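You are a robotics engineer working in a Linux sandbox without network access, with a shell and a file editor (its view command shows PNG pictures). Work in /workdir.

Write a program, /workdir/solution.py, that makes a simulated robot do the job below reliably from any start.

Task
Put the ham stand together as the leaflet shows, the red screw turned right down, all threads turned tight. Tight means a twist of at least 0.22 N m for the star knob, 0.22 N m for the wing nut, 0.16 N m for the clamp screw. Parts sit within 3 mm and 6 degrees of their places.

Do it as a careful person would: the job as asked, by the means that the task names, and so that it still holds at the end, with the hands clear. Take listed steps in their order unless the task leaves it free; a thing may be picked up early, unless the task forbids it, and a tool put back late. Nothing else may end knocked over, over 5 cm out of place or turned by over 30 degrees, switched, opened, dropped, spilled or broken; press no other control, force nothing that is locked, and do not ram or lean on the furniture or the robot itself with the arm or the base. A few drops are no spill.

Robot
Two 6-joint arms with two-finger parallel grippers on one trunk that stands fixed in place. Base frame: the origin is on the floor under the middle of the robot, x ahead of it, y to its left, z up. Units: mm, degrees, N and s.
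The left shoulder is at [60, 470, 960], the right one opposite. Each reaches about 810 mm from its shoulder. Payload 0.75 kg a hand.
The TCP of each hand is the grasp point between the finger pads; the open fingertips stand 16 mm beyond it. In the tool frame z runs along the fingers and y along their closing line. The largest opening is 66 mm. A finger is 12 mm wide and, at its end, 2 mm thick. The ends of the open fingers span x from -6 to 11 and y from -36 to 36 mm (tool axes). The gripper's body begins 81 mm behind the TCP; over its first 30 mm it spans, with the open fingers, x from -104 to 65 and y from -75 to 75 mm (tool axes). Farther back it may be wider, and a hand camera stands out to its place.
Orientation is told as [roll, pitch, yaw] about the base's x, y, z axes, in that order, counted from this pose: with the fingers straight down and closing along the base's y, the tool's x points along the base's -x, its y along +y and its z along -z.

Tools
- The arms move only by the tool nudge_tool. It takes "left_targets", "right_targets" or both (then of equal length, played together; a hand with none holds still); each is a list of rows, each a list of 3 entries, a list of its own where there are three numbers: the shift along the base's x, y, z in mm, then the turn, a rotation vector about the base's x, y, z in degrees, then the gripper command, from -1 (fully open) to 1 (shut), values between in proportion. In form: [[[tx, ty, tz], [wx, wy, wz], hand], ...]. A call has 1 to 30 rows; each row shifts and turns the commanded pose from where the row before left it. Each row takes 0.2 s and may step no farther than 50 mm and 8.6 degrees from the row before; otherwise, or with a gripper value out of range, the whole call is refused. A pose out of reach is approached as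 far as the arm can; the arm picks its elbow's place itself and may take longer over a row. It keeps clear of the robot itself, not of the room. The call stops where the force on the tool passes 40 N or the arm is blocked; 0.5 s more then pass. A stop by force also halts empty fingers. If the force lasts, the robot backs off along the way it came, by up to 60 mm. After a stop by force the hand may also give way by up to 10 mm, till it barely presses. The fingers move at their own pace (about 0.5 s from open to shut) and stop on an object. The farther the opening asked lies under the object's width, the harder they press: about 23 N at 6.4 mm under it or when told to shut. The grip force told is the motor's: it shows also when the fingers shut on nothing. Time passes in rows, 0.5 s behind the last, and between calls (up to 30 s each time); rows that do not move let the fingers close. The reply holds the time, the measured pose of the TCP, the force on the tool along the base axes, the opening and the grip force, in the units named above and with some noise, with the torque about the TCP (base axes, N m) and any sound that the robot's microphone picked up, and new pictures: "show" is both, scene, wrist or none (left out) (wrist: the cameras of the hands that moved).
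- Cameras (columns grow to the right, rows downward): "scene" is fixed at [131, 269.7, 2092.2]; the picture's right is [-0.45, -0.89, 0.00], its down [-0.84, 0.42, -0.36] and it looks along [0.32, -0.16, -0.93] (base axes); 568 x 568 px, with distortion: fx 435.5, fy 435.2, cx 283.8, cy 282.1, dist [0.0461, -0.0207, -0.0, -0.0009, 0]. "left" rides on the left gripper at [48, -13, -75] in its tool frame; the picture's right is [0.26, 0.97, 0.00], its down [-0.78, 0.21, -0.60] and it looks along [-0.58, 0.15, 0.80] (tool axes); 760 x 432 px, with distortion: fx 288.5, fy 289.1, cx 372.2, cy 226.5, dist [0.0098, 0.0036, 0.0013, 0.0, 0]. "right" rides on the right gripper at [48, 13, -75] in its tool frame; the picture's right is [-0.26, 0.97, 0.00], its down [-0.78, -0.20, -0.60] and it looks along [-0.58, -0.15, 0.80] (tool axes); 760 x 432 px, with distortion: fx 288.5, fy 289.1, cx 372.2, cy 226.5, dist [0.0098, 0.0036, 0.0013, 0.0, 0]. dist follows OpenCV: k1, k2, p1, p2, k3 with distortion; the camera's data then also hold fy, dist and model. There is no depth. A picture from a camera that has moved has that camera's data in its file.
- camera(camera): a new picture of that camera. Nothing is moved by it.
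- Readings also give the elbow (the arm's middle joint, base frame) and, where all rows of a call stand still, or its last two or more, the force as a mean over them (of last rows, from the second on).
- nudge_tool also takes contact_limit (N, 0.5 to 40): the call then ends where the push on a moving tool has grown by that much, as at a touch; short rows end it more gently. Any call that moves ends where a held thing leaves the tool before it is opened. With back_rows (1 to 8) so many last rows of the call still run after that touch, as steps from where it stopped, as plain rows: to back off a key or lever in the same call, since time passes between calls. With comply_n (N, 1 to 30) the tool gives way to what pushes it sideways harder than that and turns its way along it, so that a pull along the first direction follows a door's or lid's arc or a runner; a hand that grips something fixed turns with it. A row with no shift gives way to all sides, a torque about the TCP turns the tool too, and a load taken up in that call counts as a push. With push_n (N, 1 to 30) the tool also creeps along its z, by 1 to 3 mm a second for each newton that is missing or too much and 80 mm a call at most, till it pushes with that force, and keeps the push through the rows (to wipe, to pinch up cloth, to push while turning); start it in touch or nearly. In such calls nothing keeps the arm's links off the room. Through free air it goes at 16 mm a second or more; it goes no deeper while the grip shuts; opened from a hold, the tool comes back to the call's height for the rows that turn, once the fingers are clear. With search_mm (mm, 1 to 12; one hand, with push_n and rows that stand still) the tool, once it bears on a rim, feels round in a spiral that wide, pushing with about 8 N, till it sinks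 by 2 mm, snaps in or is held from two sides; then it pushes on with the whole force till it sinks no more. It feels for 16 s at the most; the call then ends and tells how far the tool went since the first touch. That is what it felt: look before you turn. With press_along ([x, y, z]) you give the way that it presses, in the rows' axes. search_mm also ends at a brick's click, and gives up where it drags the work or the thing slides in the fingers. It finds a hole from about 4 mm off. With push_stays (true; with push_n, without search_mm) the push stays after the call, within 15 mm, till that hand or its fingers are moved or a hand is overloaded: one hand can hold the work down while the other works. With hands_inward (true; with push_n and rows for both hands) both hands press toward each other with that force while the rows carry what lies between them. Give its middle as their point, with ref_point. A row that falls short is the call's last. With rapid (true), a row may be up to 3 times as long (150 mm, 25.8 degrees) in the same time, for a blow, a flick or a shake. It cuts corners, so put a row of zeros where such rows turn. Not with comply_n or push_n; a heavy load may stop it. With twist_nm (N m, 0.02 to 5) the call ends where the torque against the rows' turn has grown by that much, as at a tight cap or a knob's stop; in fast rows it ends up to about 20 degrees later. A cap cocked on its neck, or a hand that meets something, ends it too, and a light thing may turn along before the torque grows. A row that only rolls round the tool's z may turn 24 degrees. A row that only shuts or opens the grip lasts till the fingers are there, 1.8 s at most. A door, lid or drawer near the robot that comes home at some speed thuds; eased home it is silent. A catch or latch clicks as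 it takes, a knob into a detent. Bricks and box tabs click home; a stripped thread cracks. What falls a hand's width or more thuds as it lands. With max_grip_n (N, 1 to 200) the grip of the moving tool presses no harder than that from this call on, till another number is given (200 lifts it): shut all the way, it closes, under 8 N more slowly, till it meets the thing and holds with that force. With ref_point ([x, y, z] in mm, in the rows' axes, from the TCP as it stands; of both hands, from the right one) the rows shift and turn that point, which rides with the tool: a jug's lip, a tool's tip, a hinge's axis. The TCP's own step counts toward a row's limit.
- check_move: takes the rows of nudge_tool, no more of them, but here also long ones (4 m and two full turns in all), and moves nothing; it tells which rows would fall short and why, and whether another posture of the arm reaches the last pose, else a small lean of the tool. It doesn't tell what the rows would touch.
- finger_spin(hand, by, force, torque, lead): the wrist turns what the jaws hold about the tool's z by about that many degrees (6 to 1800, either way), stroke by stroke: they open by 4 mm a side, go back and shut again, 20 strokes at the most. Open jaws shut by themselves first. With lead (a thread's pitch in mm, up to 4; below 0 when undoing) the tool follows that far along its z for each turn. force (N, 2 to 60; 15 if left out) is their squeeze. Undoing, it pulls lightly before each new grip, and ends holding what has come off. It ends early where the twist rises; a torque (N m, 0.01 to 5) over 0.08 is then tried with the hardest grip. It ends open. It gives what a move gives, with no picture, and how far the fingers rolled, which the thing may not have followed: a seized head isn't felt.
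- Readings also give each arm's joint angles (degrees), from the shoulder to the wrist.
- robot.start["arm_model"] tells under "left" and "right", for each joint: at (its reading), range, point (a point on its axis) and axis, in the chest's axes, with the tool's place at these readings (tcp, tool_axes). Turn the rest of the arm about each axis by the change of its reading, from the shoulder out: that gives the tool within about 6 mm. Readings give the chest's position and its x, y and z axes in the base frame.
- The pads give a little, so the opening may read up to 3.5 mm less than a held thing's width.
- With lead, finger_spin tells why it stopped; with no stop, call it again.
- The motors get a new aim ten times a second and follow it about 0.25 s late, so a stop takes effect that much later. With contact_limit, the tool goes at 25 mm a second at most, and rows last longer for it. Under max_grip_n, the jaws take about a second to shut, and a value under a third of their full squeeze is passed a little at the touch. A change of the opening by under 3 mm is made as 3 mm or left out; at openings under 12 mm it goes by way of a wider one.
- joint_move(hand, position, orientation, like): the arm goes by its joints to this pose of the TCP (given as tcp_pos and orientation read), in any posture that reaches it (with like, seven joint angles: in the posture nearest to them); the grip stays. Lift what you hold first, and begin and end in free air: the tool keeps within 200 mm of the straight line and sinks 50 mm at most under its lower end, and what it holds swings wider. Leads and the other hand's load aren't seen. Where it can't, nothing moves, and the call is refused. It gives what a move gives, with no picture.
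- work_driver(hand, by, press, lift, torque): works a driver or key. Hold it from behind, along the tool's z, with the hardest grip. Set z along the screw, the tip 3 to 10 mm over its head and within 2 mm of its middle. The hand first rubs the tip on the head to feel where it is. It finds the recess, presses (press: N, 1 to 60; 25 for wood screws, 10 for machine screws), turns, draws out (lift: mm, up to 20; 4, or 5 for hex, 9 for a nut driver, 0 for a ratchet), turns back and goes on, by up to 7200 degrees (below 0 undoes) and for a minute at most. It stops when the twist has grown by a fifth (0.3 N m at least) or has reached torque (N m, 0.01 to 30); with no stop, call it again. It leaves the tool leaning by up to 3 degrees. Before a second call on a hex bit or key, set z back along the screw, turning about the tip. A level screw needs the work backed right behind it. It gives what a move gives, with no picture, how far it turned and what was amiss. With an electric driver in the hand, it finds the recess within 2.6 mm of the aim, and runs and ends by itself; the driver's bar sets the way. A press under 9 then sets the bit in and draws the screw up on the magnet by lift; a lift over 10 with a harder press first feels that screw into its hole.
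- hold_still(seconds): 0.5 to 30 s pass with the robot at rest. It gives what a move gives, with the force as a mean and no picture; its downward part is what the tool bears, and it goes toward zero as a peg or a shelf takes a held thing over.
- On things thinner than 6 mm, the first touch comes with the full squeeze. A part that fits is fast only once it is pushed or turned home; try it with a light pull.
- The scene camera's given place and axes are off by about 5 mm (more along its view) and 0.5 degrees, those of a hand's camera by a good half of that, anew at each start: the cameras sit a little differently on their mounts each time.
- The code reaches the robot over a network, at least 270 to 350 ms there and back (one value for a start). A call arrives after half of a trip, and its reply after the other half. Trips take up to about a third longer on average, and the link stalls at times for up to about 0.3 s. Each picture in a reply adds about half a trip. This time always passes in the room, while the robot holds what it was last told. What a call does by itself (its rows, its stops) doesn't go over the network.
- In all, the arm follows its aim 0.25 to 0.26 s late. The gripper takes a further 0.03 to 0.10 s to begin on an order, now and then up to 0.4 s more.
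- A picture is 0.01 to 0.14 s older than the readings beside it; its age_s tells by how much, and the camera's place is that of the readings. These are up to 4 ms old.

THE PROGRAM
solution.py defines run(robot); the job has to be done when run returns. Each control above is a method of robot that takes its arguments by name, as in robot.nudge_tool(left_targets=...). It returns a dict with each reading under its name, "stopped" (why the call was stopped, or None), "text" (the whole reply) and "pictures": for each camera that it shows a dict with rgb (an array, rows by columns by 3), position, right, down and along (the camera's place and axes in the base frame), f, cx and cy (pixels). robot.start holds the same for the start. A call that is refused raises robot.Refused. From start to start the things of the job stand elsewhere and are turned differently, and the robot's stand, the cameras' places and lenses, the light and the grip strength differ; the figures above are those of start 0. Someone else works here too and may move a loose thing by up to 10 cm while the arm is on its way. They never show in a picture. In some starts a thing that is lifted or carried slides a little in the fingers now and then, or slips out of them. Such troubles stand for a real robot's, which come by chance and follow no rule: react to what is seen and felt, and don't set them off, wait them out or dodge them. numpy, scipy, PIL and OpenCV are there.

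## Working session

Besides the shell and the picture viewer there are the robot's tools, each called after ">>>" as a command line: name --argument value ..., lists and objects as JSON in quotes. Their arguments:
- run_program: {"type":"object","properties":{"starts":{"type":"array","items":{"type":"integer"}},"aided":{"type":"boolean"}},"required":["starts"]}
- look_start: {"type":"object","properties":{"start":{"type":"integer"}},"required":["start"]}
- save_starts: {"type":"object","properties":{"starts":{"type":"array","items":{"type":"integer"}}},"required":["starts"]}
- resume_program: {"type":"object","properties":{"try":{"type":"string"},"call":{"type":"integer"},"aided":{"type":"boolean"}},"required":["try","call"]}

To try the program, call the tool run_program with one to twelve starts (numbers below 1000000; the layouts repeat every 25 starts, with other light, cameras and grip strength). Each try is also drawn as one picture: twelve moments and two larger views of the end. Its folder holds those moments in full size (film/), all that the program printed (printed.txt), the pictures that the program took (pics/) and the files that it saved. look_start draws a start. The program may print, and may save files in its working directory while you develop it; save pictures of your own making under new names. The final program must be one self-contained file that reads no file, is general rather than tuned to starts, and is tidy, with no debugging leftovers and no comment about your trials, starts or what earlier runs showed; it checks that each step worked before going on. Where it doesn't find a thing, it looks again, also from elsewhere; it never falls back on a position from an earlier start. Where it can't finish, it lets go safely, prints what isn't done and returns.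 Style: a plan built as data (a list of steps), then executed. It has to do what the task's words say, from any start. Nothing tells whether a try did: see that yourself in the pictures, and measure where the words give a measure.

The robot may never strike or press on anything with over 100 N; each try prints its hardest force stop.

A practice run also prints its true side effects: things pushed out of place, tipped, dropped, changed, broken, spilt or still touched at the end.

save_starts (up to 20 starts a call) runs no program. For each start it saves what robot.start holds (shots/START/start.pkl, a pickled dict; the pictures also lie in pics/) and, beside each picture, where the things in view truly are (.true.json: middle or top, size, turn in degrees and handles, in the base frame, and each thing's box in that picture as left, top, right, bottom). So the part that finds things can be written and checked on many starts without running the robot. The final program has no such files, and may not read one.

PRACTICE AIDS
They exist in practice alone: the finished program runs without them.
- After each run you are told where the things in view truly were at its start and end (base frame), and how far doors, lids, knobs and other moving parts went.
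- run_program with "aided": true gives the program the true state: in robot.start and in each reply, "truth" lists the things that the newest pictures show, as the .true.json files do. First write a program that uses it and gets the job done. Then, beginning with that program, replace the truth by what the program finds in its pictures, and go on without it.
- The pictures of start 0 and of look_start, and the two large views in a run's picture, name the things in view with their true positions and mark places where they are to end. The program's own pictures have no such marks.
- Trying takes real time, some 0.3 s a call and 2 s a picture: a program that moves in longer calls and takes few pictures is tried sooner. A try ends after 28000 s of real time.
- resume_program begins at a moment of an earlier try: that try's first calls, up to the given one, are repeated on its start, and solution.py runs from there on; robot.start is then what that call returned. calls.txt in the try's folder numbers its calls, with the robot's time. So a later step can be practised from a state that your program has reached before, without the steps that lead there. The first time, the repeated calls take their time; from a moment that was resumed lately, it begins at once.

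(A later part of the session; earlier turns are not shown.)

```bash
cd /workdir; cat src/35_room.py src/60_routes.py src/65_grasps.py
```

```text
# ---------------------------------------------------------------------------------------------
# What stands in the way.
# ---------------------------------------------------------------------------------------------
MAT = box((-110, 110), (-550, 550), (0, MAT_TOP))
WORKPLACE = [box((-134, 460), (-880, 880), (-30, 0)), MAT]
FITTINGS = ([lathe([(4.5, 0), (4.5, 19)], (70, y)) for y in (270, 340, 410, 470)]
            + [box((-22, 25), (y - 5, y + 5), (0, 16)) for y in (495, 445, -285, -335)]
            + [box((53, 87), (-414, -251), (0, 33)), box((54, 86), (-501, -469), (0, 25))]
            + [box((-86, -75), (y - 15, y + 15), (0, 25)) for y in (-115, 115)]
            + [box((-15, 15), (y - 5.5, y + 5.5), (0, 25)) for y in (-205.5, 205.5)])
CLUTTER = [box((395, 460), (-880, 880), (0, 330)), box((320, 400), (90, 880), (0, 330)),
           box((-130, 110), (600, 880), (0, 4)), box((-80, 60), (615, 880), (0, 35)), box((170, 330), (715, 880), (0, 35)),
           box((158, 330), (454, 690), (0, 16)), box((198, 330), (480, 660), (0, 55)), box((186, 330), (260, 434), (0, 16)),
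           box((155, 262), (133, 206), (0, 33)), box((160, 400), (-880, -685), (0, 25)), lathe([(72, 0), (72, 73)], (27, -690)),
           prism([(222, -530), (240, -680), (400, -680), (400, -505)], 0, 200)]
FURNITURE = Shape([MAT] + FITTINGS[4:10])
FINGER_SKIN = np.vstack([skin([np.vstack([FINGER[0][:4], (FINGER[0][:4] + FINGER[0][4:]) / 2])], 3.0),
                         skin(FINGER, 7.0)])
BODY_SKIN = skin(HAND_BODY, 11.0)
BODY_MARGIN = 5.0


def finger_skin(opening):
    return np.vstack([(FINGER_SKIN + (0, opening / 2, 0)) * (1, side, 1) for side in (-1, 1)])


class Relief:
    """Solids as seen from above: the height of what stands on each square millimetre."""
    CORNER, SIZE = np.array([-260, -880]), np.array([720, 1760])
    REACHES = (0, 1, 2, 4, 7, 12, 20)
    LINK_RADIUS = 42

    def __init__(self, solids, ground=None):
        top = np.full(self.SIZE, -400, np.float32) if ground is None else ground.top.copy()
        for solid in solids:
            self.stamp(top, solid)
        self.top, self.spread = top, None

    def stamp(self, top, solid):
        low = np.clip(np.floor(solid.min(0)[:2]) - self.CORNER, 0, self.SIZE).astype(int)
        high = np.clip(np.ceil(solid.max(0)[:2]) + 1 - self.CORNER, 0, self.SIZE).astype(int)
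        x, y = np.ogrid[low[0]:high[0], low[1]:high[1]]
        roof, floor = np.inf, -np.inf
        for a, b, c, d in planes_of(solid):
            height = -(a * (x + self.CORNER[0]) + b * (y + self.CORNER[1]) + d - 0.3) / (c if abs(c) > 1e-6 else 1e-6)
            roof, floor = (np.minimum(roof, height), floor) if c > -1e-6 else (roof, np.maximum(floor, height))
        patch = top[low[0]:high[0], low[1]:high[1]]
        np.maximum(patch, np.where(roof >= floor, roof - 0.3, -400), out=patch)

    def levels(self):
        """The relief, widened by each of the reaches and by the radius of the arm's links."""
        if self.spread is None:
            level, self.spread = np.round(self.top * 10).astype(np.int16), []
            for reach in range(self.REACHES[-1] + 1):
                if reach in self.REACHES:
                    self.spread.append(level.ravel())
                level = cv2.dilate(level, cv2.getStructuringElement((cv2.MORPH_CROSS, cv2.MORPH_RECT)[reach % 2], (3, 3)))
            side = 2 * (self.LINK_RADIUS - self.REACHES[-1]) - 9
            self.spread.append(cv2.dilate(level, np.ones((side, side), np.uint8)).ravel())
        return self.spread

    def cells(self, points):
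        x = np.clip((points[..., 0] + (0.5 - self.CORNER[0])).astype(np.int32), 0, self.SIZE[0] - 1)
        y = np.clip((points[..., 1] + (0.5 - self.CORNER[1])).astype(np.int32), 0, self.SIZE[1] - 1)
        return x * self.SIZE[1] + y

    def height(self, points, reach=0):
        return self.levels()[self.REACHES.index(reach)][self.cells(np.asarray(points))] / 10

    def clearance(self, poses, points):
        """The room, up to 20 mm, that is left round some points in each of many poses (below zero: they touch)."""
        levels, rooms = self.levels(), []
        for some in np.array_split(np.float32(poses), len(poses) // 100 + 1):
            placed = carry(some, np.float32(points))
            cells, z = self.cells(placed), 10 * placed[..., 2]
            room = np.full(z.shape, float(self.REACHES[-1]), np.float32)
            near = z < levels[-2][cells] + 10 * self.REACHES[-1]
            cells, z = cells[near], z[near]
            gaps = [reach ** 2 + (np.maximum(z - level[cells], 0) / 10) ** 2 for reach, level in zip(self.REACHES, levels[1:-1])]
            room[near] = np.minimum(np.sqrt(np.min(gaps, axis=0)), (z - levels[0][cells]) / 10)
            rooms.append(room.min(-1))
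        return np.concatenate(rooms)

    def room_for(self, arm, joints, points=None):
        """The clearance of an arm in each of some postures, with these points (tool frame) beside its body."""
        tools = arm.place(joints)
        elbow, wrist, _ = links(joints + arm.offsets)
        line = apply(arm.base, elbow[:, None] + (wrist - elbow)[:, None] * np.linspace(0, 1, 12)[:, None])
        room = np.minimum((line[..., 2] - self.levels()[-1][self.cells(line)] / 10).min(-1) - self.LINK_RADIUS,
                          self.clearance(tools, BODY_SKIN) - BODY_MARGIN)
        return room if points is None else np.minimum(room, self.clearance(tools, points))


@cache
def ground():
    return Relief(WORKPLACE + BOARD.pieces)


@cache
def furnishings():
    return Relief(FITTINGS + CLUTTER)


class Room:
    """The ground, which the fingertips may come close to, and the things on it, which they should not."""

    def __init__(self, solids, shunned=()):
        self.things, self.shunned = Relief(solids, furnishings()), shunned      # tool poses that have brought no luck
        self.whole = Relief([], ground())
        np.maximum(self.whole.top, self.things.top, out=self.whole.top)

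    def risk(self, arm, tools, opening):
        """How bad each of these tool poses is: infinite if out of reach or in touch with something."""
        joints, points = arm.solve(tools), finger_skin(opening)
        risk = strain(joints)
        for other in self.shunned:
            risk += 4 * np.exp(-np.sum(((tools - other) / (0.45, 0.45, 0.45, 15)) ** 2, axis=(1, 2)))
        for measure, least, weight, fade in ((lambda some: ground().clearance(tools[some], points), 0.8, 3, 1.5),
                                             (lambda some: self.whole.room_for(arm, joints[some]), 0, 5, 3),
                                             (lambda some: self.things.clearance(tools[some], points), 0.8, 10, 2.5)):
            some = np.isfinite(risk)
            if some.any():
                room = measure(some)
                risk[some] += np.where(room > least, weight * np.exp(-abs(room) / fade), np.inf)
        return risk

    def risk_along(self, arm, stages, opening):
        """The worst risk that each of some tools meets in going through stages."""
        risk = np.zeros(len(stages[0]))
        for tools in stages:
            risk[leeway(arm.solve(tools)) <= 0] = np.inf
        for tools in stages:
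            some = np.isfinite(risk)
            risk[some] = np.maximum(risk[some], self.risk(arm, tools[some], opening))
        return risk


# ---------------------------------------------------------------------------------------------
# Ways through the room, and places to look from.
# ---------------------------------------------------------------------------------------------
def between(start, stop):
    count = int(max(norm((forward(stop) - forward(start))[:3, 3]) / 8, norm(stop - start) / 3)) + 2
    return np.linspace(start, stop, count)


def route(arm, relief, goal, points):
    """Postures that lead from the arm's to the goal, with room for the hand and these points (tool frame)."""
    ends = np.array([arm.joints, goal])
    end_room, tools = relief.room_for(arm, ends, points), arm.place(ends)

    def lifted(tool, lift, back=0.0):
        inward = unit((arm.base[:3, 3] - tool[:3, 3]) * (1, 1, 0))
        return np.clip(arm.solve(shifted(tool, lift * EZ + back * inward)), JOINT_LOW, JOINT_HIGH)

    def ways_out(tool):
        upward = [(30, 0), (70, 0), (120, 0), (120, 50), (180, 0), (180, 80), (250, 40), (250, 130)]
        rearward = [(40, 0), (40, 50), (90, 20), (70, 110)]
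        return [lifted(tool, *step) for step in upward] + [lifted(backed(tool, back), lift) for back, lift in rearward]

    @cache
    def passable(start, stop, care):
        path = between(stops[start], stops[stop])
        away = norm(arm.place(path)[:, None, :3, 3] - tools[:, :3, 3], axis=-1)
        wanted = np.minimum((np.minimum(end_room - 1.2, 0.6 * care * end_room) + 0.1 * care * away).min(1), 14 * care)
        return start == stop or np.all(relief.room_for(arm, path, points) >= wanted)

    middle = arm.place(ends.mean(0))
    detours = [lifted(middle, max(height - middle[2, 3], 0), back) for height, back in ((180, 0), (270, 30), (320, 120), (320, 220))]
    exits, entries = ([end, *ways_out(tool)] for end, tool in zip(ends, tools))
    stops, count = np.array(exits + entries + detours), len(exits)
    options = [[0, a, *via, b, count] for a in range(count) for b in range(count, 2 * count)
               for via in [[]] + [[k] for k in range(2 * count, len(stops))]]
    options.sort(key=lambda option: norm(np.diff(stops[option], axis=0) * (2, 2, 2, 1, 1, 1), axis=1).sum())
    for care, option in itertools.product((1.0, 0.6, 0.3), options):
        legs = [(a, b) for a, b in zip(option, option[1:]) if a != b]
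        if all(passable(*leg, care) for leg in [legs[0], legs[-1], *legs[1:-1]]):
            return [stops[stop] for _, stop in legs]
    raise NoWay(f'the {arm.side} arm finds no free way')


def lookouts(arm, relief, target, distances, points):
    """Postures in which the hand's camera has a clear sight of a point: joint angles, camera poses and room."""
    bearing, tilt, distance, row = np.array(list(itertools.product(
        np.arange(-180, 180, 15), (-15, 0, 15, 30, 45, 60), distances, (-0.5, -0.25, 0.0)))).T
    rotation, mount = aim(bearing, tilt), arm.mount
    sight = rotation @ mount[:3, :3] @ unit(np.c_[0 * row, row, 1 + 0 * row])[..., None]
    tools = np.tile(np.eye(4), (len(row), 1, 1))
    tools[:, :3, :3], tools[:, :3, 3] = rotation, target - sight[..., 0] * distance[:, None] - rotation @ mount[:3, 3]
    joints = arm.solve(tools)
    joints = joints[(leeway(joints) > 2) & (sight[:, 2, 0] < -0.25)]
    eyes = (arm.place(joints) @ mount)[:, :3, 3]
    line = eyes[:, None] + (target - eyes)[:, None] * np.linspace(0, 0.8, 30)[:, None]
    joints = joints[(line[..., 2] > relief.height(line)).all(1)]
    room = relief.room_for(arm, joints, points)
    return joints[room > 11], arm.place(joints[room > 11]) @ mount, room[room > 11]


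# ---------------------------------------------------------------------------------------------
# Grasps, and chains of them that bring a part from where it lies to its seat.
# ---------------------------------------------------------------------------------------------
@dataclass
class Pinch:
    """Where the pads meet a part: the point between them, their closing line, the width there and how poor a hold it is."""
    point: tuple
    line: tuple
    width: float
    penalty: float = 0.0
    off_seat: float = 0.0   # how much poorer it is for putting the part in
    gap: float = 13.0       # how much wider than the part the jaws are opened

    @property
    def opening(self):
        return min(self.width + self.gap, WIDEST)


NEVER = np.inf
PINCHES = {
    'ring': [Pinch((0, 0, 5.5), EY, 38), Pinch((0, 0, 7.7), EY, 38, 1), Pinch((0, 14, 5), EZ, 10, 3, 2)],
    'column': [Pinch((0, 0, 74), EY, 30, 0.5), Pinch((0, 0, 34), EY, 30)],
    'sleeve': [Pinch((0, 0, 15), EY, 18), Pinch((0, 0, 22), EY, 18, 0.5), Pinch((0, 3, 15), EZ, 30, 2, NEVER)],
    'yoke': [Pinch((0, 0, 7), EY, 26), Pinch((22, 0, 12), EY, 26, 0.5), Pinch((45, 0, 21), EY, 26, 4, NEVER),
             Pinch((0, 4, 5.5), EZ, 11, 2, 2), Pinch((45, 4, 14), EZ, 28, 4, NEVER)],
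    'bar': [Pinch((0, 0, 6), EY, 26), Pinch((0, 0, 8.5), EY, 26, 0.5), Pinch((20, 0, 7), EY, 26, 1.5, 1),
            Pinch((45, 0, 7), EY, 26, 5, NEVER), Pinch((0, 6, 6), EZ, 12, 2, 2)],
    'knob': [Pinch((0, 0, 21.5), EY, 29), Pinch((0, 0, 21.5), EX, 34, 1.5), Pinch((0, 0, 6), EY, 18, 2, NEVER)],
    'screw': [Pinch((0, 0, 38), EY, 25.5), Pinch((0, 0, 38), EX, 30, 1), Pinch((0, 0, 12), EY, 7.8, 3, NEVER)],
    'foot': [Pinch((0, 0, 20), EY, 24), Pinch((0, 0, 20), EX, 24), Pinch((0, 0, 5), EY, 44, 1),
             Pinch((24, 12, 4), EZ, 8, 4, NEVER)],
    'nut': [Pinch((0, 0, 6.5), EY, 16), Pinch((0, 5, 5), EZ, 10, 1, NEVER, gap=9)],
    'cradle': [Pinch((0, 0, 28), EY, 37), Pinch((0, 0, 17), EX, 12, 2, NEVER), Pinch((0, 0, 10), EY, 12, 3, NEVER),
               Pinch((36, 9, 46), (-0.47, 0, 0.88), 4.6, 3, 2)],
    'dish': [Pinch((0, 0, 13), EY, 56), Pinch((22, 0, 13), EY, 56, 1), Pinch((54, 0, 13), EX, 2, 3)],
    'pin': [Pinch((0, 0, 46), EY, 12), Pinch((0, 0, 36), EY, 12)],
}
# How a part may be put down; all others upright.
RESTS = {'column': [UP, SIDE], 'yoke': [UP, SIDE], 'knob': [UP, SIDE], 'screw': [SIDE], 'cradle': [UP, SIDE]}
# Parts that fall upright when they are let go tipped on an edge: the ways in which that edge may lie, and how far out.
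TIPPING = {'nut': ((-30, 0, 30), 8), 'yoke': ((0,), 13), 'bar': ((0,), 13), 'foot': ((0,), 22)}
BRUSH = 5.0             # so much of the jaws' opening may then brush the ground
PAD_MIDDLE, FINGERTIP = 2.5, 16.0
REGRASP = 7.0           # what it costs to put a part down and take it anew
HAPHAZARD = 60.0        # the same if it is not known how it will come to lie
SPOTS = ([(x, y, DECK) for x, y in ((-52, 20), (0, -55), (-52, 85), (52, 60), (0, 115), (52, -15), (-52, -15))]
         + [(-92, y, MAT_TOP) for y in (-60, -20, 20, 60, -170, 170)]
         + [(x, side * y, MAT_TOP) for x in (-75, -30, 30) for y in (270, 330, 390, 450) for side in (1, -1)])
SKEWS = [14 * np.array(steps) for steps in itertools.product(range(-2, 3), repeat=3) if norm(steps) <= 2]
ROUGH_SKIN = np.vstack([skin(HAND_BODY, 22.0), skin(fingers(40), 18.0)])
HOVER = 22.0            # how far over a seat's entry a part is brought first


@dataclass
class Grasp:
    pinch: Pinch
    hold: np.ndarray    # the tool in the part's frame
    penalty: float


@cache
def grasps(kind):
    """The ways to close the fingers on a part without touching it elsewhere."""
    shape, found, body, jaws = PARTS[kind], [], Shape(HAND_BODY), cache(lambda opening: Shape(fingers(opening)))
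    for pinch, side, pitch, (depth, penalty) in itertools.product(
            PINCHES[kind], (1, -1), np.arange(0, 360, 7.5), ((3.5, 1.2), (6.5, 0.3), (10, 0))):
        line = side * unit(np.array(pinch.line, float))
        if side < 0 and pinch.point[:2] == (0, 0) and line[2] == 0:
            continue
        along = turn(line * pitch) @ unit(np.cross(line, EY if abs(line[1]) < 0.9 else EX))
        axes = np.c_[np.cross(line, along), line, along]
        hold = pose(pinch.point - axes @ (PAD_MIDDLE, 0, FINGERTIP - depth), axes)
        part = apply(inverse(hold), shape.skin)
        touching = [(jaws(pinch.width + 2.5).distance(part), 0), (body.distance(part), 5)]
        coming = [(jaws(pinch.opening).distance(part + back * EZ), 1) for back in (10, 25)]
        if all(distance.min() > least for distance, least in touching + coming):
            found.append(Grasp(pinch, hold, pinch.penalty + penalty))
    return found


@cache
def twins(kind):
    """The motions that bring a part onto itself."""
    shape = PARTS[kind]
    turns = [spun(EZ, yaw) for yaw in np.arange(0, 360, 360 / (shape.symmetry or 24))]
    return np.array(turns + [about(shape.middle, 180 * EX) @ other for other in turns if shape.flips])


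@cache
def releases(kind, upright):
    """The poses in which a part can be let go, from the one in which it is to rest, and their penalties."""
    sides, edge = TIPPING[kind] if upright and kind in TIPPING else ((), 0)
    tips = [(np.eye(4), 0)] + [(pose(EZ) @ spun(EZ, side + half) @ about(-edge * EY, tilt * EX) @ spun(EZ, -side - half), penalty)
                               for side in sides for half in (0, 180) for tilt, penalty in ((26, 1), (32, 1.5), (38, 3.5))]
    return np.vstack([tip @ twins(kind) for tip, _ in tips]), np.repeat([penalty for _, penalty in tips], len(twins(kind)))


def resting(kind, rotation):
    """A part's pose when it is turned so and touches the ground with its middle over the origin."""
    shape = PARTS[kind]
    return pose(-rotation @ shape.middle * (1, 1, 0) - (shape.corners @ rotation[2]).min() * EZ, rotation)


def nearest_twin(kind, placement, like):
    """Of the poses that fill the same space, the one that is turned least from another."""
    poses = placement @ twins(kind)
    best = poses[np.sum(poses[:, :3, :3] * like[:3, :3], axis=(1, 2)).argmax()]
    return best if PARTS[kind].symmetry else best @ spun(EZ, heading(like[:3, 0] @ best[:3, :3]))


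def displacement(kind, first, second):
    """How far any point of a part moves from one pose to another."""
    return norm(apply(first, PARTS[kind].corners) - apply(nearest_twin(kind, second, first), PARTS[kind].corners), axis=1).max()


def squared(kind, placement):
    """A round part's pose, turned about its own axis so that its y lies level."""
    if PARTS[kind].symmetry or abs(placement[2, 2]) > 0.9995:
        return placement
    return placement @ spun(EZ, np.degrees(np.arctan2(placement[2, 1], placement[2, 0])))


def pick_risk(room, arm, tools, opening):
    return room.risk_along(arm, [tools, backed(tools, 15), backed(tools, 40), shifted(tools, 30 * EZ)], opening)


def seat_risk(room, arm, tools, opening, depth, free_fall):
    """For tools that hold a part where it is to rest: the risk of bringing it there, and how far above they let go."""
    falls = [fall for fall in (0, 3, 6, 10, 16, 25, 35, 50, 65) if fall <= free_fall]
    above = np.arange(depth + HOVER, falls[-1], -25)
    risk, best = room.risk_along(arm, [shifted(tools, up * EZ) for up in above], opening), np.full(len(tools), np.inf)
    heights = np.zeros(len(tools))
    for fall in reversed(falls):
        some, there = np.isfinite(risk), shifted(tools, fall * EZ)
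        risk[some] = np.maximum(risk[some], room.risk(arm, there[some], opening))
        total = risk + 0.5 * fall ** 0.5
        better = total < best
        total[better] += room.risk(arm, backed(there[better], 35), opening) / 2
        better = total < best
        best[better], heights[better] = total[better], fall
    return best, heights


def rough_risk(room, arm, tools, opening):
    """A quick guess at pick_risk for open ground."""
    risk = np.maximum(strain(arm.solve(tools)), strain(arm.solve(shifted(tools, 30 * EZ))))
    for relief, points, least, weight, fade in ((ground(), np.vstack(fingers(opening)), 0.9, 3, 1.5),
                                                (room.whole, np.vstack(HAND_BODY), 6, 15, 4),
                                                (room.things, ROUGH_SKIN, 9, 25, 4)):
        some = np.isfinite(risk)
        clearance = relief.clearance(tools[some], points)
        risk[some] += np.where(clearance > least, weight * np.exp(-abs(clearance) / fade), np.inf)
    return risk


@dataclass
class Pick:
    cost: float
    arm: Arm
    grasp: Grasp
    tool: np.ndarray
    opening: float
    pose: np.ndarray        # the part's, as the twin that the grasp is meant for


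@dataclass
class Drop:
    cost: float
    pose: np.ndarray        # where the part touches down
    fall: float             # how far above that it is let go
    rest: np.ndarray        # where it comes to rest
    is_seat: bool = False


class Planner:
    """Weighs the ways to bring one kind of part into the seat of a step."""

    def __init__(self, arms, room, step, seat):
        self.arms, self.room, self.step, self.seat = arms, room, step, seat
        self.grasps, self.twins, self.checked = grasps(step.kind), twins(step.kind), set()
        self.penalty = np.array([grasp.penalty for grasp in self.grasps])
        self.turns = np.array([spun(EZ, yaw) for yaw in range(0, 360, 15)]) if step.twist else self.twins
        self.seating = self.table(seat, lambda *how: seat_risk(*how, step.depth, step.free_fall)[0], self.turns).min(-1)
        self.seating += [grasp.pinch.off_seat for grasp in self.grasps]

    def table(self, placement, risk_of, turns, narrower=0):
        """Risks by arm, grasp and turn of a part that lies so."""
        tools = squared(self.step.kind, placement) @ turns @ np.array([[grasp.hold] for grasp in self.grasps])
        openings = np.array([[grasp.pinch.opening] for grasp in self.grasps]) - narrower
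        risks = np.full((len(self.arms), *tools.shape[:2]), np.inf)
        for (k, arm), opening in itertools.product(enumerate(self.arms), np.unique(openings)):
            some = (tools[..., 2, 2] < 0.05) & (openings == opening)
            if some.any():
                risks[k][some] = risk_of(self.room, arm, tools[some], opening)
        return risks

    @cached_property
    def spots(self):
        """Free places on flat ground, well apart."""
        radius, found = PARTS[self.step.kind].radius, []
        for spot in np.array(SPOTS, float):
            flat = np.ptp(ground().height(spot + lathe([(0.55 * radius, 0)]))) < 1
            if flat and self.are_free(shifted(self.rests, spot)).mean() > 0.3 and all(norm(spot - other) > 70 for other in found):
                found.append(spot)
        return found

    @cached_property
    def rests(self):
        kind = self.step.kind
        return np.array([resting(kind, rotation) for rotation in attitudes(kind, RESTS.get(kind, [UP]), 20)])

    def are_free(self, poses):
        points = PARTS[self.step.kind].skin
        return (self.room.things.clearance(poses, points) > 10) & (ground().clearance(poses, points) > -1)

    @cached_property
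    def placements(self):
        """Poses in which the part can rest on free, flat ground."""
        return [placement for spot in self.spots for placement in shifted(self.rests, spot)[self.are_free(shifted(self.rests, spot))]]

    def ways_via(self, placement, risk_of):
        """The risks, by arm and grasp, of putting the part down so and of taking it from there."""
        turns, penalties = releases(self.step.kind, placement[2, 2] > 0.99)
        risks = self.table(placement, risk_of, turns, BRUSH * (penalties > 0)) + penalties
        return risks.min(-1), risks[..., penalties == 0].min(-1)

    @cached_property
    def via(self):
        """The ways by all placements; they are guesses until a chain leads there."""
        return np.stack([self.ways_via(placement, rough_risk) for placement in self.placements], -1)

    def onward(self, entry):
        """What it costs to go on from each placement; entry() tells what it costs to get there."""
        while True:
            (putting, taking), held = self.via, self.seating
            for _ in range(4):
                going = (taking + (self.penalty + held)[..., None]).reshape(-1, len(self.placements))
                lying = REGRASP + going.min(0)
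                held = np.minimum(self.seating, (putting + lying).min(-1))
            chain = [np.argmin(entry() + lying)]
            for _ in range(3):
                grip = np.unravel_index(going[:, chain[-1]].argmin(), held.shape)
                if held[grip] < self.seating[grip]:
                    chain.append(np.argmin(putting[grip] + lying))
            if self.checked.issuperset(chain):
                return lying
            for k in set(chain) - self.checked:
                self.via[..., k] = self.ways_via(self.placements[k], pick_risk)
                self.checked.add(k)

    def square_pick(self, placement, risk_of, narrower, extra):
        picking = self.table(placement, risk_of, self.twins, narrower) + self.penalty[:, None] + extra
        costs = picking + np.minimum(self.seating[..., None], HAPHAZARD)
        if costs.min() > picking.min() + self.seating.min() + REGRASP and self.placements:
            lying = self.onward(lambda: (picking.min(-1)[..., None] + self.via[0]).min((0, 1)))
            costs = np.minimum(costs, picking + (self.via[0] + lying).min(-1)[..., None])
        arm, k, twin = np.unravel_index(costs.argmin(), costs.shape)
        grasp, taken = self.grasps[k], squared(self.step.kind, placement) @ self.twins[twin]
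        return Pick(costs.min(), self.arms[arm], grasp, taken @ grasp.hold, grasp.pinch.opening - narrower, taken)

    def pick(self, placement):
        """How best to take a part that lies so: squarely, else with barely open jaws, else askew for them to square it."""
        shape, best = PARTS[self.step.kind], self.square_pick(placement, pick_risk, 0, 0)

        def skew_risk(room, arm, tools, opening):
            risk, jaws = pick_risk(room, arm, tools, opening), Shape(fingers(opening))
            for k in np.nonzero(np.isfinite(risk))[0]:
                part = apply(inverse(tools[k]) @ placement, shape.skin)
                risk[k] += 0 if min(jaws.distance(part + back * EZ).min() for back in (0, 12)) > 1.5 else np.inf
            return risk

        for skew in sorted(SKEWS, key=norm):
            narrower, extra = (0, 4 + norm(skew) / 3) if skew.any() else (6, 3)
            if best.cost > self.seating.min() + REGRASP * (1 + skew.any()) + extra:
                skewed = about(apply(placement, shape.bulk), placement[:3, :3] @ skew) @ placement
                other = self.square_pick(skewed, skew_risk, narrower, extra)
                if other.cost < best.cost:
                    best, other.pose = other, placement @ inverse(skewed) @ other.pose
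        return best

    def drop(self, arm, hold, pinch, may_seat):
        """Where best to bring a part that is held so: into its seat, or to a place where it can be taken anew."""
        kind, poses = self.step.kind, self.seat @ self.turns
        risk, falls = seat_risk(self.room, arm, poses @ hold, pinch.opening, self.step.depth, self.step.free_fall)
        k = risk.argmin()
        best = Drop(risk[k] + pinch.off_seat if may_seat else np.inf, poses[k], falls[k], poses[k], True)
        if best.cost > self.seating.min() + REGRASP and self.placements:
            ways = [releases(kind, placement[2, 2] > 0.99) for placement in self.placements]
            poses = np.vstack([squared(kind, placement) @ turns for placement, (turns, _) in zip(self.placements, ways)])
            places = np.repeat(np.arange(len(ways)), [len(turns) for turns, _ in ways])
            risk, falls = np.concatenate([penalties for _, penalties in ways]).astype(float), np.zeros(len(poses))
            for some, opening, free_fall in ((risk == 0, pinch.opening, 6), (risk > 0, pinch.opening - BRUSH, 0)):
                more, falls[some] = seat_risk(self.room, arm, poses[some] @ hold, opening, 0, free_fall)
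                risk[some] += more
            risk += self.onward(lambda: np.array([risk[places == k].min() for k in range(len(ways))]))[places]
            k = risk.argmin()
            best = min(best, Drop(risk[k], poses[k], falls[k], self.placements[places[k]]), key=lambda drop: drop.cost)
        return best if best.cost < HAPHAZARD else min(best, self.dump(arm, hold, pinch), key=lambda drop: drop.cost)

    def dump(self, arm, hold, pinch):
        """A way to put the part down as it comes, as near to its seat and as little tipped as may be."""
        kind = self.step.kind
        rotations = [aim(*how) @ hold[:3, :3].T for how in itertools.product(range(0, 360, 30), range(-60, 61, 15), (0, 45, 90, -45))]
        poses = np.array([shifted(resting(kind, rotation), spot) for spot in self.spots or SPOTS for rotation in rotations])
        risk, falls = seat_risk(self.room, arm, poses @ hold, pinch.opening, 0, 16)
        tipped = np.min([angle(poses[:, 2, :3], (twin @ np.r_[up, 0])[:3]) for up in RESTS.get(kind, [UP]) for twin in self.twins], axis=0)
        risk += HAPHAZARD + tipped / 8 + norm((poses - self.seat)[:, :3, 3], axis=1) / 60 + 30 * ~self.are_free(poses)
        k = risk.argmin()
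        return Drop(risk[k], poses[k], falls[k], poses[k])
```

```bash
cd /workdir; cat src/55_fit.py src/70_bench.py src/90_plan.py src/95_run.py
```

```text
# ---------------------------------------------------------------------------------------------
# Finding things in pictures and fitting their outlines.
# ---------------------------------------------------------------------------------------------
def outline(shape, placement, view, blockers=()):
    """What a view should show of a shape's silhouette and rims: points, pixels, normals, lengths and which are rims."""
    eye = apply(inverse(placement), view.pose[:3, 3])
    edges, rims = shape.edges, shape.rims
    edges = edges[(edges[:, 6:9] @ eye + edges[:, 9] > 0) != (edges[:, 10:13] @ eye + edges[:, 13] > 0)]
    rims = rims[np.sum(unit(eye - rims[:, :3]) * rims[:, 9:], 1) > 0.35]
    points, stretch = np.vstack([edges[:, :3], rims[:, :3]]), np.vstack([edges[:, 3:6], rims[:, 3:6]])
    is_rim = np.arange(len(points)) >= len(edges)
    out = unit(np.cross(points - eye, stretch))
    out *= np.sign(np.sum(out * np.vstack([edges[:, 6:9] + edges[:, 10:13], rims[:, 6:9]]), 1))[:, None]
    distance = norm(points - eye, axis=1)
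    own = shape.hit(eye, unit(points + out * (distance * ~is_rim / view.focus[0])[:, None] - eye))
    points, ahead, beside = (apply(placement, points + step) for step in (0, stretch, out))
    shown = np.where(is_rim, own > distance - 1, own == np.inf) & view.shows(points)
    for other, place in blockers:
        back = inverse(place)
        origin, rays = apply(back, view.pose[:3, 3]), unit(points - view.pose[:3, 3]) @ back[:3, :3].T
        near = shown & (norm(other.middle - origin) ** 2 - (rays @ (other.middle - origin)) ** 2 < other.radius ** 2)
        if near.any():
            shown[near] = other.hit(origin, rays[near]) > distance[near] - 2
    pixels, ahead, beside = view.project(np.array([points, ahead, beside])[:, shown])
    normals = unit((ahead - pixels)[:, ::-1] * (1, -1))
    normals *= np.sign(np.sum(normals * (beside - pixels), 1))[:, None]
    return points[shown], pixels, normals, norm(ahead - pixels, axis=1), is_rim[shown]


def misfits(model, placement, views, reach, blockers, sharp=False):
    """For each bit of outline: its point, the way out, how far out its border lies (mm), its trust, length and blur."""
    rows = [np.zeros((0, 10))]
    for view, (label, shape) in itertools.product(views, model.items()):
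        others = [(other, placement) for other in model.values() if other is not shape]
        points, pixels, normals, length, is_rim = outline(shape, placement, view, [*blockers, *others])
        if len(points):
            local = view.local(points)
            pixel = local[:, 2] / view.focus[0]
            offset, trust = (view.edge if sharp else view.border)(label, pixels, normals, is_rim, np.maximum(reach / pixel, 2.5))
            out = np.c_[normals, -np.sum(normals * local[:, :2], 1) / local[:, 2]] @ view.pose[:3, :3].T
            rows.append(np.c_[points, out, offset * pixel, trust, length * pixel, np.hypot(0.2, 0.5 * pixel)])
    return np.vstack(rows)


def sinkings(shape, placement):
    """Rows like those of misfits for the corners of a shape that lie under the ground."""
    corners = apply(placement, shape.corners)
    depth = ground().height(corners[:, None] + box((-3, 3), (-3, 3), (0,))).min(1) - corners[:, 2]
    under = depth > 0.2
    return np.array([np.r_[corner, EZ, min(down, 2), 1, 60 / under.sum(), 0.4]
                     for corner, down in zip(corners[under], depth[under])]).reshape(-1, 10)


@dataclass
class Fit:
    pose: np.ndarray
    share: float        # how much of the outline lies on a border in the pictures
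    length: float       # mm of outline in sight
    overlap: float = 0  # how far the silhouette and the patch with its label are the same

    @property
    def score(self):
        return (self.share + 2 * self.overlap) / 3


def refine(model, placement, views, spread, reaches=(8, 4, 2, 1.2, 1.2), blockers=(), axes=np.eye(3), grounded=False, sharp=False):
    """Moves a model (shapes by label) onto the pictures; spread is how far it may shift and turn along the axes."""
    start, shape = placement, next(iter(model.values()))
    prior = block_diag(axes, axes) @ np.diag(np.asarray(spread, float) ** -2) @ block_diag(axes, axes).T
    for reach in reaches:
        seen, centre = misfits(model, placement, views, reach, blockers, sharp), apply(placement, shape.middle)
        rows = np.vstack([seen, sinkings(shape, placement)]) if grounded else seen
        slope = np.c_[rows[:, 3:6], np.radians(np.cross(rows[:, :3] - centre, rows[:, 3:6]))]
        offset, trust, length, blur = rows[:, 6:].T
        gone = np.r_[centre - apply(start, shape.middle), turn_vector(placement[:3, :3] @ start[:3, :3].T)]
        step = np.zeros(6)
        for tolerance in (1.5, 0.7, 0.4, 0.3):
            scale = np.maximum(tolerance * reach, 1.5 * blur)
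            weight = trust * length / 10 / blur ** 2 / (1 + ((offset - slope @ step) / scale) ** 2)
            step = np.linalg.solve(slope.T @ (slope * weight[:, None]) + prior, slope.T @ (weight * offset) - prior @ gone)
        placement = shifted(about(centre, step[3:]) @ placement, step[:3])
    fitting, worth = (row[:len(seen)] for row in (trust / (1 + ((offset - slope @ step) / (2.5 * blur)) ** 4), length / blur))
    return Fit(placement, fitting @ worth / (worth.sum() + 1e-9), length[:len(seen)].sum())


def coverage(kind, placements, view, centre, blockers):
    """For poses of a part about a point: the areas in a view where it is and shows, is and fails to show, and shows besides."""
    shape, eye = PARTS[kind], view.pose[:3, 3]
    across = np.linalg.svd((centre - eye)[None])[2][1:]
    grid = centre + 1.3 * shape.radius * np.moveaxis(np.mgrid[-1:1:36j, -1:1:36j], 0, -1).reshape(-1, 2) @ across
    grid = grid[view.shows(grid) & (norm(grid - centre, axis=1) < 1.3 * shape.radius)]
    if not len(grid):
        return np.zeros((len(placements), 3))

    def depths(other, place):
        return other.hit(apply(inverse(place), eye), unit(grid - eye) @ place[:3, :3])

    own, *bare = (view.chance(label, view.project(grid)[None])[0] for label in (kind, 'nothing', 'board', 'leaflet'))
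    hidden = np.min([depths(*blocker) for blocker in blockers] + [np.full(len(grid), 1e6)], axis=0)
    claimed = np.any([depths(other, place) < np.inf for other, place in blockers if other is shape], axis=0)
    covers = np.array([depths(shape, placement) < hidden + 2 for placement in placements])
    return np.c_[covers @ own, covers @ (0.4 * (1 - own) + 0.6 * sum(bare)), ~covers @ (own * ~claimed)]


def judge(kind, fits, views, blockers, centre=None):
    """Some fits of one part, the best first."""
    centre = apply(fits[0].pose, PARTS[kind].middle) if centre is None else centre
    areas = sum(coverage(kind, [fit.pose for fit in fits], view, centre, blockers) for view in views)
    for fit, area in zip(fits, areas):
        fit.overlap = area[0] / (area.sum() + 5)
    return sorted(fits, key=lambda fit: -fit.score)


def presence(kind, placement, view, blockers):
    """How much of what a view should show of a part has its label; 1 if it should show next to nothing."""
    there, missing, _ = coverage(kind, [placement], view, apply(placement, PARTS[kind].middle), blockers)[0]
    return there / (there + missing) if there + missing > 12 else 1.0


def hulls(views):
    """For each kind of part the points over the counter that the views see as such, with their votes."""
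    grid = np.hstack([np.mgrid[-140:290:5, -720:720:5, 3:90:6].reshape(3, -1),
                      np.mgrid[-80:80:5, -200:200:5, 93:230:6].reshape(3, -1)]).T.astype(np.float32)
    votes, sights = np.zeros((len(grid), len(PARTS)), np.float32), np.zeros(len(grid), np.uint8)
    for view in views:
        local = view.local(grid)
        cells = np.nonzero((local[:, 2] > 20) & (norm(local, axis=1) < 750) & (abs(local[:, 0]) < 1.5 * local[:, 2]))[0]
        pixels = view.pixels(local[cells])
        clear = view.is_clear(pixels)
        cells, (column, row) = cells[clear], (pixels[clear] / 2).astype(int).T
        bare = sum(view.labels[label] / np.float32(255) for label in ('nothing', 'board', 'leaflet'))
        evidence = np.dstack([view.labels[kind] / np.float32(255) - 0.4 * bare - 0.05 for kind in PARTS])
        votes[cells] += evidence[row, column] * np.minimum(350 / local[cells, 2:], 1.5)
        sights[cells] += 1
    votes[sights < 2] = 0
    return {kind: (grid[own > 0.2], own[own > 0.2]) for kind, own in zip(PARTS, votes.T)}


def best_views(views, point, count):
    """The nearest views that show a point, from as many sides as may be."""
    views, chosen = [view for view in views if view.shows(point + box((-8, 8), (-8, 8), (0,))).sum() > 1], []
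    while views and len(chosen) < count:
        def worth(view):
            sight = point - view.pose[:3, 3]
            return min([angle(sight, point - other.pose[:3, 3]) for other in chosen] + [35]) / norm(sight) ** 2
        chosen.append(max(views, key=worth))
        views.remove(chosen[-1])
    return chosen


def identify(kind, centre, views, blockers):
    """The pose of a part whose bulk lies about a point, whichever way up it is."""
    shape, model, loose = PARTS[kind], {kind: PARTS[kind]}, (15, 15, 15, 25, 25, 25)
    views = best_views(views, centre, 6)
    if not views:
        return Fit(pose(centre), 0, 0)
    guesses = [pose(centre - rotation @ shape.bulk, rotation) for rotation in attitudes(kind, LIES[kind], 30)]
    guesses = [shifted(guess, -min(ground().clearance(guess[None], shape.corners)[0], 0) * EZ) for guess in guesses]
    fits = [refine(model, guess, views[:3], loose, (12, 8, 5, 3), blockers, grounded=True) for guess in guesses]
    fits = [refine(model, fit.pose, views, loose, (5, 3, 2, 1.2, 1.2), blockers, grounded=True)
            for fit in judge(kind, fits, views, blockers, centre)[:5]]
    return judge(kind, fits, views, blockers)[0]


def likeliest(shape, points, votes):
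    """The middle of the strongest cluster of votes."""
    centre = max(points[np.argsort(-votes)[:200]], key=lambda point: votes ** 2 @ (norm(points - point, axis=1) < 12))
    for reach in (1.5, 1.2, 1.0):
        near = norm(points - centre, axis=1) < reach * shape.radius
        centre = np.average(points[near], axis=0, weights=votes[near] ** 3 + 1e-9)
    return centre


def find_leaflet(views):
    """The pose of the leaflet's stand behind the board."""
    views = sorted(views, key=lambda view: -view.labels['leaflet'].sum(dtype=int))[:8]
    fits = [refine({'leaflet': LEAFLET}, pose((260, y, 0)), views, (40, 60, 0.1, 0.01, 0.01, 10), (50, 30, 16, 8, 4))
            for y in (-190, -120)]
    return max(fits, key=lambda fit: fit.share).pose


# ---------------------------------------------------------------------------------------------
# What is known of the workplace, and the looks that find it out.
# ---------------------------------------------------------------------------------------------
KIT = {'foot': 1, 'nut': 2, 'cradle': 1, 'dish': 1, 'pin': 2, 'ring': 2, 'column': 2, 'yoke': 1, 'sleeve': 2, 'bar': 1,
       'knob': 2, 'screw': 1}
STAND = {'board': BOARD, 'post': POSTS}
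UNSURVEYED = ([box((-130, 232), (200, 600), (0, 100)), box((-130, 232), (-660, -50), (0, 85)),
               plate([(125, 0), (390, 0), (300, 270)], 290) - 160 * EY]
              + [lathe([(14, 0), (14, ROD_TOP + 10)], (x, ROD_Y)) for x in (-ROD_X, ROD_X)])
# The left arm's survey: the spot looked at, the bearing from the arm's own and the tilt; the right one's is mirrored.
SURVEY = [(120, 560, 0, 10), (-40, 520, 35, -10), (-20, 380, -30, -10), (130, 400, 20, 20), (110, 250, -35, 25),
          (-30, 250, 25, 0), (40, 150, 10, 25), (0, 60, -15, 20), (30, -20, 15, 40), (-20, 130, -40, 30),
          (60, 330, -60, 15), (60, 450, 55, 25)]
GOOD_FIT, SURE_FIT = 0.5, 0.75
USUAL_SIDE = {kind: -400 if kind in ('foot', 'nut', 'cradle', 'dish', 'pin', 'screw') else 400 for kind in KIT}


@dataclass(eq=False)
class Part:
    kind: str
    pose: np.ndarray
    seated: bool = False

    @property
    def shape(self):
        return PARTS[self.kind]

    @property
    def centre(self):
        return apply(self.pose, self.shape.middle)


def board_centre(views, around, reach):
    """Where the views together show most of a board's top."""
    grid = np.moveaxis(np.mgrid[-reach - 80:reach + 80:3, -reach - 210:reach + 210:3, DECK:DECK + 1][..., 0], 0, -1) + around
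    evidence = sum(view.shows(grid) * (view.chance('board', view.project(grid)) - 0.4) for view in views)
    score = cv2.blur(evidence, (133, 50), borderType=cv2.BORDER_CONSTANT)
    if score.max() < 0.15:
        raise Trouble('the board is not in sight')
    return grid[np.unravel_index(score.argmax(), score.shape)] - DECK * EZ


def settled(kind, placement):
    """A part's pose without the slight tilt that a fit gives to what in truth lies flat."""
    shape, up = PARTS[kind], placement[2, :3]
    lies = [EZ, -EZ] + ([EY, -EY] if shape.symmetry else [unit(up * (1, 1, 0) + 1e-9)])
    nearest = min(lies, key=lambda lie: angle(lie, up))
    if np.radians(angle(nearest, up)) * shape.radius > 0.9:
        return placement
    return about(apply(placement, shape.middle), swing(placement[:3, :3] @ nearest, EZ)) @ placement


class Bench:
    def __init__(self, robot):
        self.arms = [Arm(robot, side) for side in SHOULDERS]
        self.parts, self.board, self.scenery, self.busy = [], np.eye(4), UNSURVEYED, None
        self.shunned, self.looked_after, self.last_seen = [], [], {}

    def room(self, without=None):
        parts = [apply(part.pose, piece) for part in self.parts if part is not without for piece in part.shape.pieces]
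        return Room(self.scenery + [apply(self.board, piece) for piece in POSTS.pieces] + parts, self.shunned)

    def blockers(self, near, without=None):
        """What may hide something at this point."""
        return ([(part.shape, part.pose) for part in self.parts if part is not without and norm(part.centre - near) < 220]
                + [(FURNITURE, np.eye(4))] + [(shape, self.board) for shape in STAND.values() if without is not None])

    def go(self, arm, goal, room, load=np.zeros((0, 3)), opening=None):
        """Takes an arm to a posture, the other one having made way."""
        if self.busy not in (None, arm):
            self.park()
        self.busy, points = arm, np.vstack([finger_skin(arm.opening), finger_skin(opening or arm.opening), load])
        stops = route(arm, room.whole, goal, points)
        arm.width = opening or arm.width
        arm.travel(stops)

    def park(self):
        if self.busy:
            self.go(self.busy, self.busy.parked, self.room())
            self.busy = None

    def find_board(self):
        """Lifts both hands well over the counter and looks for the board from there."""
        views = []
        for arm in self.arms:
            arm.travel([np.clip(arm.solve(shifted(arm.tool, 50 * EZ)), JOINT_LOW, JOINT_HIGH), arm.parked])
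        for arm in self.arms:
            for bearing in (10, 35, 60):
                arm.travel([backward(pose([290, 0, 235], aim(0, 15))) - arm.hand * bearing * np.eye(6)[0]])
                views.append(arm.look())
            arm.travel([arm.parked])
        centre = board_centre(views, np.array([480, 80, COUNTER]), 300)
        for arm in self.arms:
            rebase(arm, [], pose(-centre))

    def sweep(self, arm, lower=0):
        """Views of all that lies on an arm's side of the counter."""
        room, views = self.room(), []
        for x, y, bearing, tilt in SURVEY:
            target = np.array([x, arm.hand * y, 0.0])
            for more in range(0, 60, 5):
                rotation = aim(heading(target - arm.base[:3, 3]) + arm.hand * bearing, tilt + more)
                sight = rotation @ arm.mount[:3, :3] @ unit(np.array([0, -0.42, 1]))
                eye = target + sight / sight[2] * ((275 if y > 330 else 330) - lower - 1.5 * more)
                joints = arm.solve(pose(eye - rotation @ arm.mount[:3, 3], rotation))
                if leeway(joints) > 0 and room.whole.room_for(arm, joints[None], finger_skin(WIDEST))[0] > 13:
                    with suppress(NoWay):
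                        self.go(arm, joints, room, opening=WIDEST)
                        views.append(arm.look())
                    break
        return views

    def survey(self):
        """Calibrates both arms on the board and finds the leaflet and the parts."""
        self.find_board()
        views = []
        for arm in self.arms:
            own = self.sweep(arm)
            level(arm, own, calibrate(arm, own))
            fit = refine(STAND, pose(board_centre(own, np.zeros(3), 60)), own, (9, 9, 0.3, 0.03, 0.03, 2), (10, 6, 3, 2, 1.2, 1.2))
            if fit.share < 0.4:
                raise Trouble('the board is not where it seemed to be')
            rebase(arm, own, inverse(fit.pose))
            views += own
        self.scenery = [apply(find_leaflet(views), LEAFLET_STAND)]
        self.spot(KIT, views)
        for kind in filter(self.missing, KIT):
            self.search(kind)

    def missing(self, kind):
        return KIT[kind] - sum(part.kind == kind for part in self.parts)

    def spot(self, kinds, views):
        """Adds the missing parts of these kinds that the views show, and looks more closely where they leave doubt."""
        found = hulls(views)
        for closely, kind in itertools.product((False, True), sorted(kinds, key=lambda kind: -PARTS[kind].radius)):
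            shape, (points, votes) = PARTS[kind], found[kind]
            for _ in range(4):
                known = [part for part in self.parts if part.kind == kind]
                for part in known:
                    votes = votes * (shape.distance(apply(inverse(part.pose), points)) > 9)
                if not self.missing(kind) or votes.sum() < 2:
                    break
                centre = likeliest(shape, points, votes)
                close = self.looks_at(centre, (170, 220), 3) if closely else []
                fit = identify(kind, centre, views + close, self.blockers(centre, kind))
                part = Part(kind, settled(kind, fit.pose))
                if fit.score > (0.45 if closely else 0.53) and all(norm(part.centre - other.centre) > 8 for other in known):
                    self.parts.append(part)
                else:
                    votes = votes * (norm(points - centre, axis=1) > 1.3 * shape.radius)

    def look_at(self, arm, target, distances, unlike, room, load=np.zeros((0, 3))):
        """A view of a point, from well aside of some other places; None if the arm has no such outlook."""
        joints, cameras, space = lookouts(arm, room.whole, target, distances, np.vstack([finger_skin(arm.opening), load]))
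        sights = target - cameras[:, :3, 3]
        apart = np.min([angle(sights, target - eye) for eye in unlike] + [np.full(len(joints), 50)], axis=0)
        costs = norm((joints - arm.joints) * (1, 1, 1, 0.5, 0.5, 0.5), axis=1) / 8 - apart + norm(sights, axis=1) / 6 - space
        for k in np.argsort(costs)[:3]:
            with suppress(NoWay):
                self.go(arm, joints[k], room, load)
                return arm.look()

    def looks_at(self, target, distances, count, arm=None, unlike=()):
        arm = arm or min(self.arms, key=lambda arm: norm(arm.base[:3, 3] - target))
        room, views = self.room(), []
        for _ in range(count):
            view = self.look_at(arm, target, distances, [*unlike, *(view.pose[:3, 3] for view in views)], room)
            views += [view] if view else []
        return views

    def locate(self, part, views):
        """Fits a loose part anew about where it is thought to be, whichever way up it lies there."""
        if not views:
            raise NoWay('there is no place to look at the part from')
        kind, blockers = part.kind, self.blockers(part.centre, part)
        guesses = [part.pose] + [part.pose @ about(part.shape.middle, 180 * EX)] * (kind == 'column')
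        fits = [refine({kind: part.shape}, guess, views, (5, 5, 3, 8, 8, 12), (6, 3, 2, 1.2, 1.2), blockers, grounded=True)
                for guess in guesses]
        fit = judge(kind, fits, views, blockers)[0]
        if fit.score < SURE_FIT:
            other = identify(kind, apply(fit.pose, part.shape.bulk), views, blockers)
            fit = other if other.score > fit.score + 0.03 else fit
        if fit.score < GOOD_FIT or presence(kind, fit.pose, views[-1], blockers) < 0.4:
            raise Lost('the part is not where it was')
        part.pose = settled(kind, nearest_twin(kind, fit.pose, part.pose))

    def forget(self, part):
        self.parts.remove(part)
        self.last_seen[part.kind] = part.centre

    def catch_up(self, part, views):
        """Looks after the loose neighbours of a part that the views miss in their places."""
        for other in self.parts:
            if other not in (part, *self.looked_after) and not other.seated and norm(other.centre - part.centre) < 200:
                shares = [presence(other.kind, other.pose, view, self.blockers(other.centre, other)) for view in views]
                if min(shares) < 0.1 and not any(0.4 < share < 1 for share in shares):
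                    self.looked_after.append(other)
                    try:
                        self.locate(other, self.looks_at(other.centre, (150, 210), 2))
                    except Lost:
                        self.forget(other)
                        self.search(other.kind)
                    raise Trouble(f'a {other.kind} beside it seems to have been moved')

    def search(self, kind):
        """Looks for missing parts of a kind: first round where one was last seen, then all over the counter."""
        near = self.last_seen.pop(kind, None)
        side = USUAL_SIDE[kind] if near is None else near[1]
        if near is not None:
            self.spot([kind], self.looks_at(near * (1, 1, 0) + 15 * EZ, (260, 320), 4))
        for lower, arm in itertools.product((50, 90), sorted(self.arms, key=lambda arm: abs(arm.base[1, 3] - side))):
            if self.missing(kind):
                self.spot([kind], self.sweep(arm, lower))


# ---------------------------------------------------------------------------------------------
# The job, in the leaflet's order.
# ---------------------------------------------------------------------------------------------
@dataclass(eq=False)
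class Step:
    name: str
    kind: str
    seat: np.ndarray        # the part's pose on the board when it is home
    entry: float            # the height at which its underside meets the post or hole
    free_fall: float = 0    # from how high over its seat it may be left to slide home
    lead_in: float = 0      # for a thread: how far it goes on before it has to be turned
    twist: float = 0        # for a thread: the twist that makes it tight, N m
    host: str = None        # the part that has its hole, if that is not in the board
    spread: float = 0       # how far to either side of its middle it has to find its way in
    shallow: bool = False   # whether it can seem to be in while an edge still lies on the rim
    part: Part = None       # the part that is taken for it

    @property
    def depth(self):
        return self.entry - self.seat[2, 3]

    def accepts(self, offset):
        """Whether a part with this pose in the seat's frame is home, or on its thread."""
        shape, offset = PARTS[self.kind], nearest_twin(self.kind, offset, np.eye(4))
        *aside, up = apply(offset, shape.middle) - shape.middle
        if self.twist:
            return norm(aside) < 3 and -2.5 < up < self.depth + 0.5 and angle(offset[:3, 2], EZ) < 9
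        return norm(aside) < 2.5 and abs(up) < 1.6 and norm(turn_vector(offset)) < (3 if self.shallow else 5)


def pair(name, kind, x, y, z, entry, **more):
    return [Step(f'{side} {name}', kind, pose((sign * x, y, z)), entry, **more) for side, sign in (('far', 1), ('near', -1))]


PLAN = [
    Step('cradle foot on the studs', 'foot', pose((0, STUD_Y, DECK)), STUD_TOP, spread=STUD_X),
    *pair('wing nut', 'nut', STUD_X, STUD_Y, DECK + 8, STUD_TOP, lead_in=3, twist=0.22),
    Step('cradle in its foot', 'cradle', pose((0, STUD_Y, DECK + 8)), DECK + 28, free_fall=10, host='foot'),
    Step('drip dish in the recess', 'dish', pose((0, RECESS_Y, DECK - 5), turn(90 * EZ)), DECK, spread=40, shallow=True),
    *pair('steady pin', 'pin', PIN_X, PIN_Y, DECK - 17, DECK),
    *pair('foot ring', 'ring', ROD_X, ROD_Y, DECK, ROD_TOP, free_fall=65),
    *pair('column', 'column', ROD_X, ROD_Y, DECK + 10, ROD_TOP, free_fall=50),
    Step('yoke on the columns', 'yoke', pose((0, ROD_Y, DECK + 90)), ROD_TOP, free_fall=35, spread=ROD_X),
    *pair('spacer sleeve', 'sleeve', ROD_X, ROD_Y, DECK + 118, ROD_TOP, free_fall=25),
    Step('clamp bar', 'bar', pose((0, ROD_Y, DECK + 148)), ROD_TOP, free_fall=10, spread=ROD_X),
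    *pair('star knob', 'knob', ROD_X, ROD_Y, DECK + 160, ROD_TOP, lead_in=6, twist=0.22),
    Step('red clamp screw', 'screw', pose((0, ROD_Y, DECK + 135.5)), DECK + 160, lead_in=4, twist=0.16, host='bar'),
]
LOOSE_FITS = [step for step in PLAN if step.kind in ('cradle', 'dish', 'pin')]     # looked at once more at the end


def run(robot):
    job, left = Job(robot), PLAN + LOOSE_FITS
    try:
        job.survey()
        while left:
            job.do(left[0])
            left.pop(0)
    except (Trouble, GiveUp, robot.Refused) as trouble:
        print('Giving up:', trouble)
    with suppress(Trouble, robot.Refused):
        job.stand_down()
    print('Not done: ' + ', '.join(dict.fromkeys(step.name for step in left)) if left else 'The ham stand is put together.')
```

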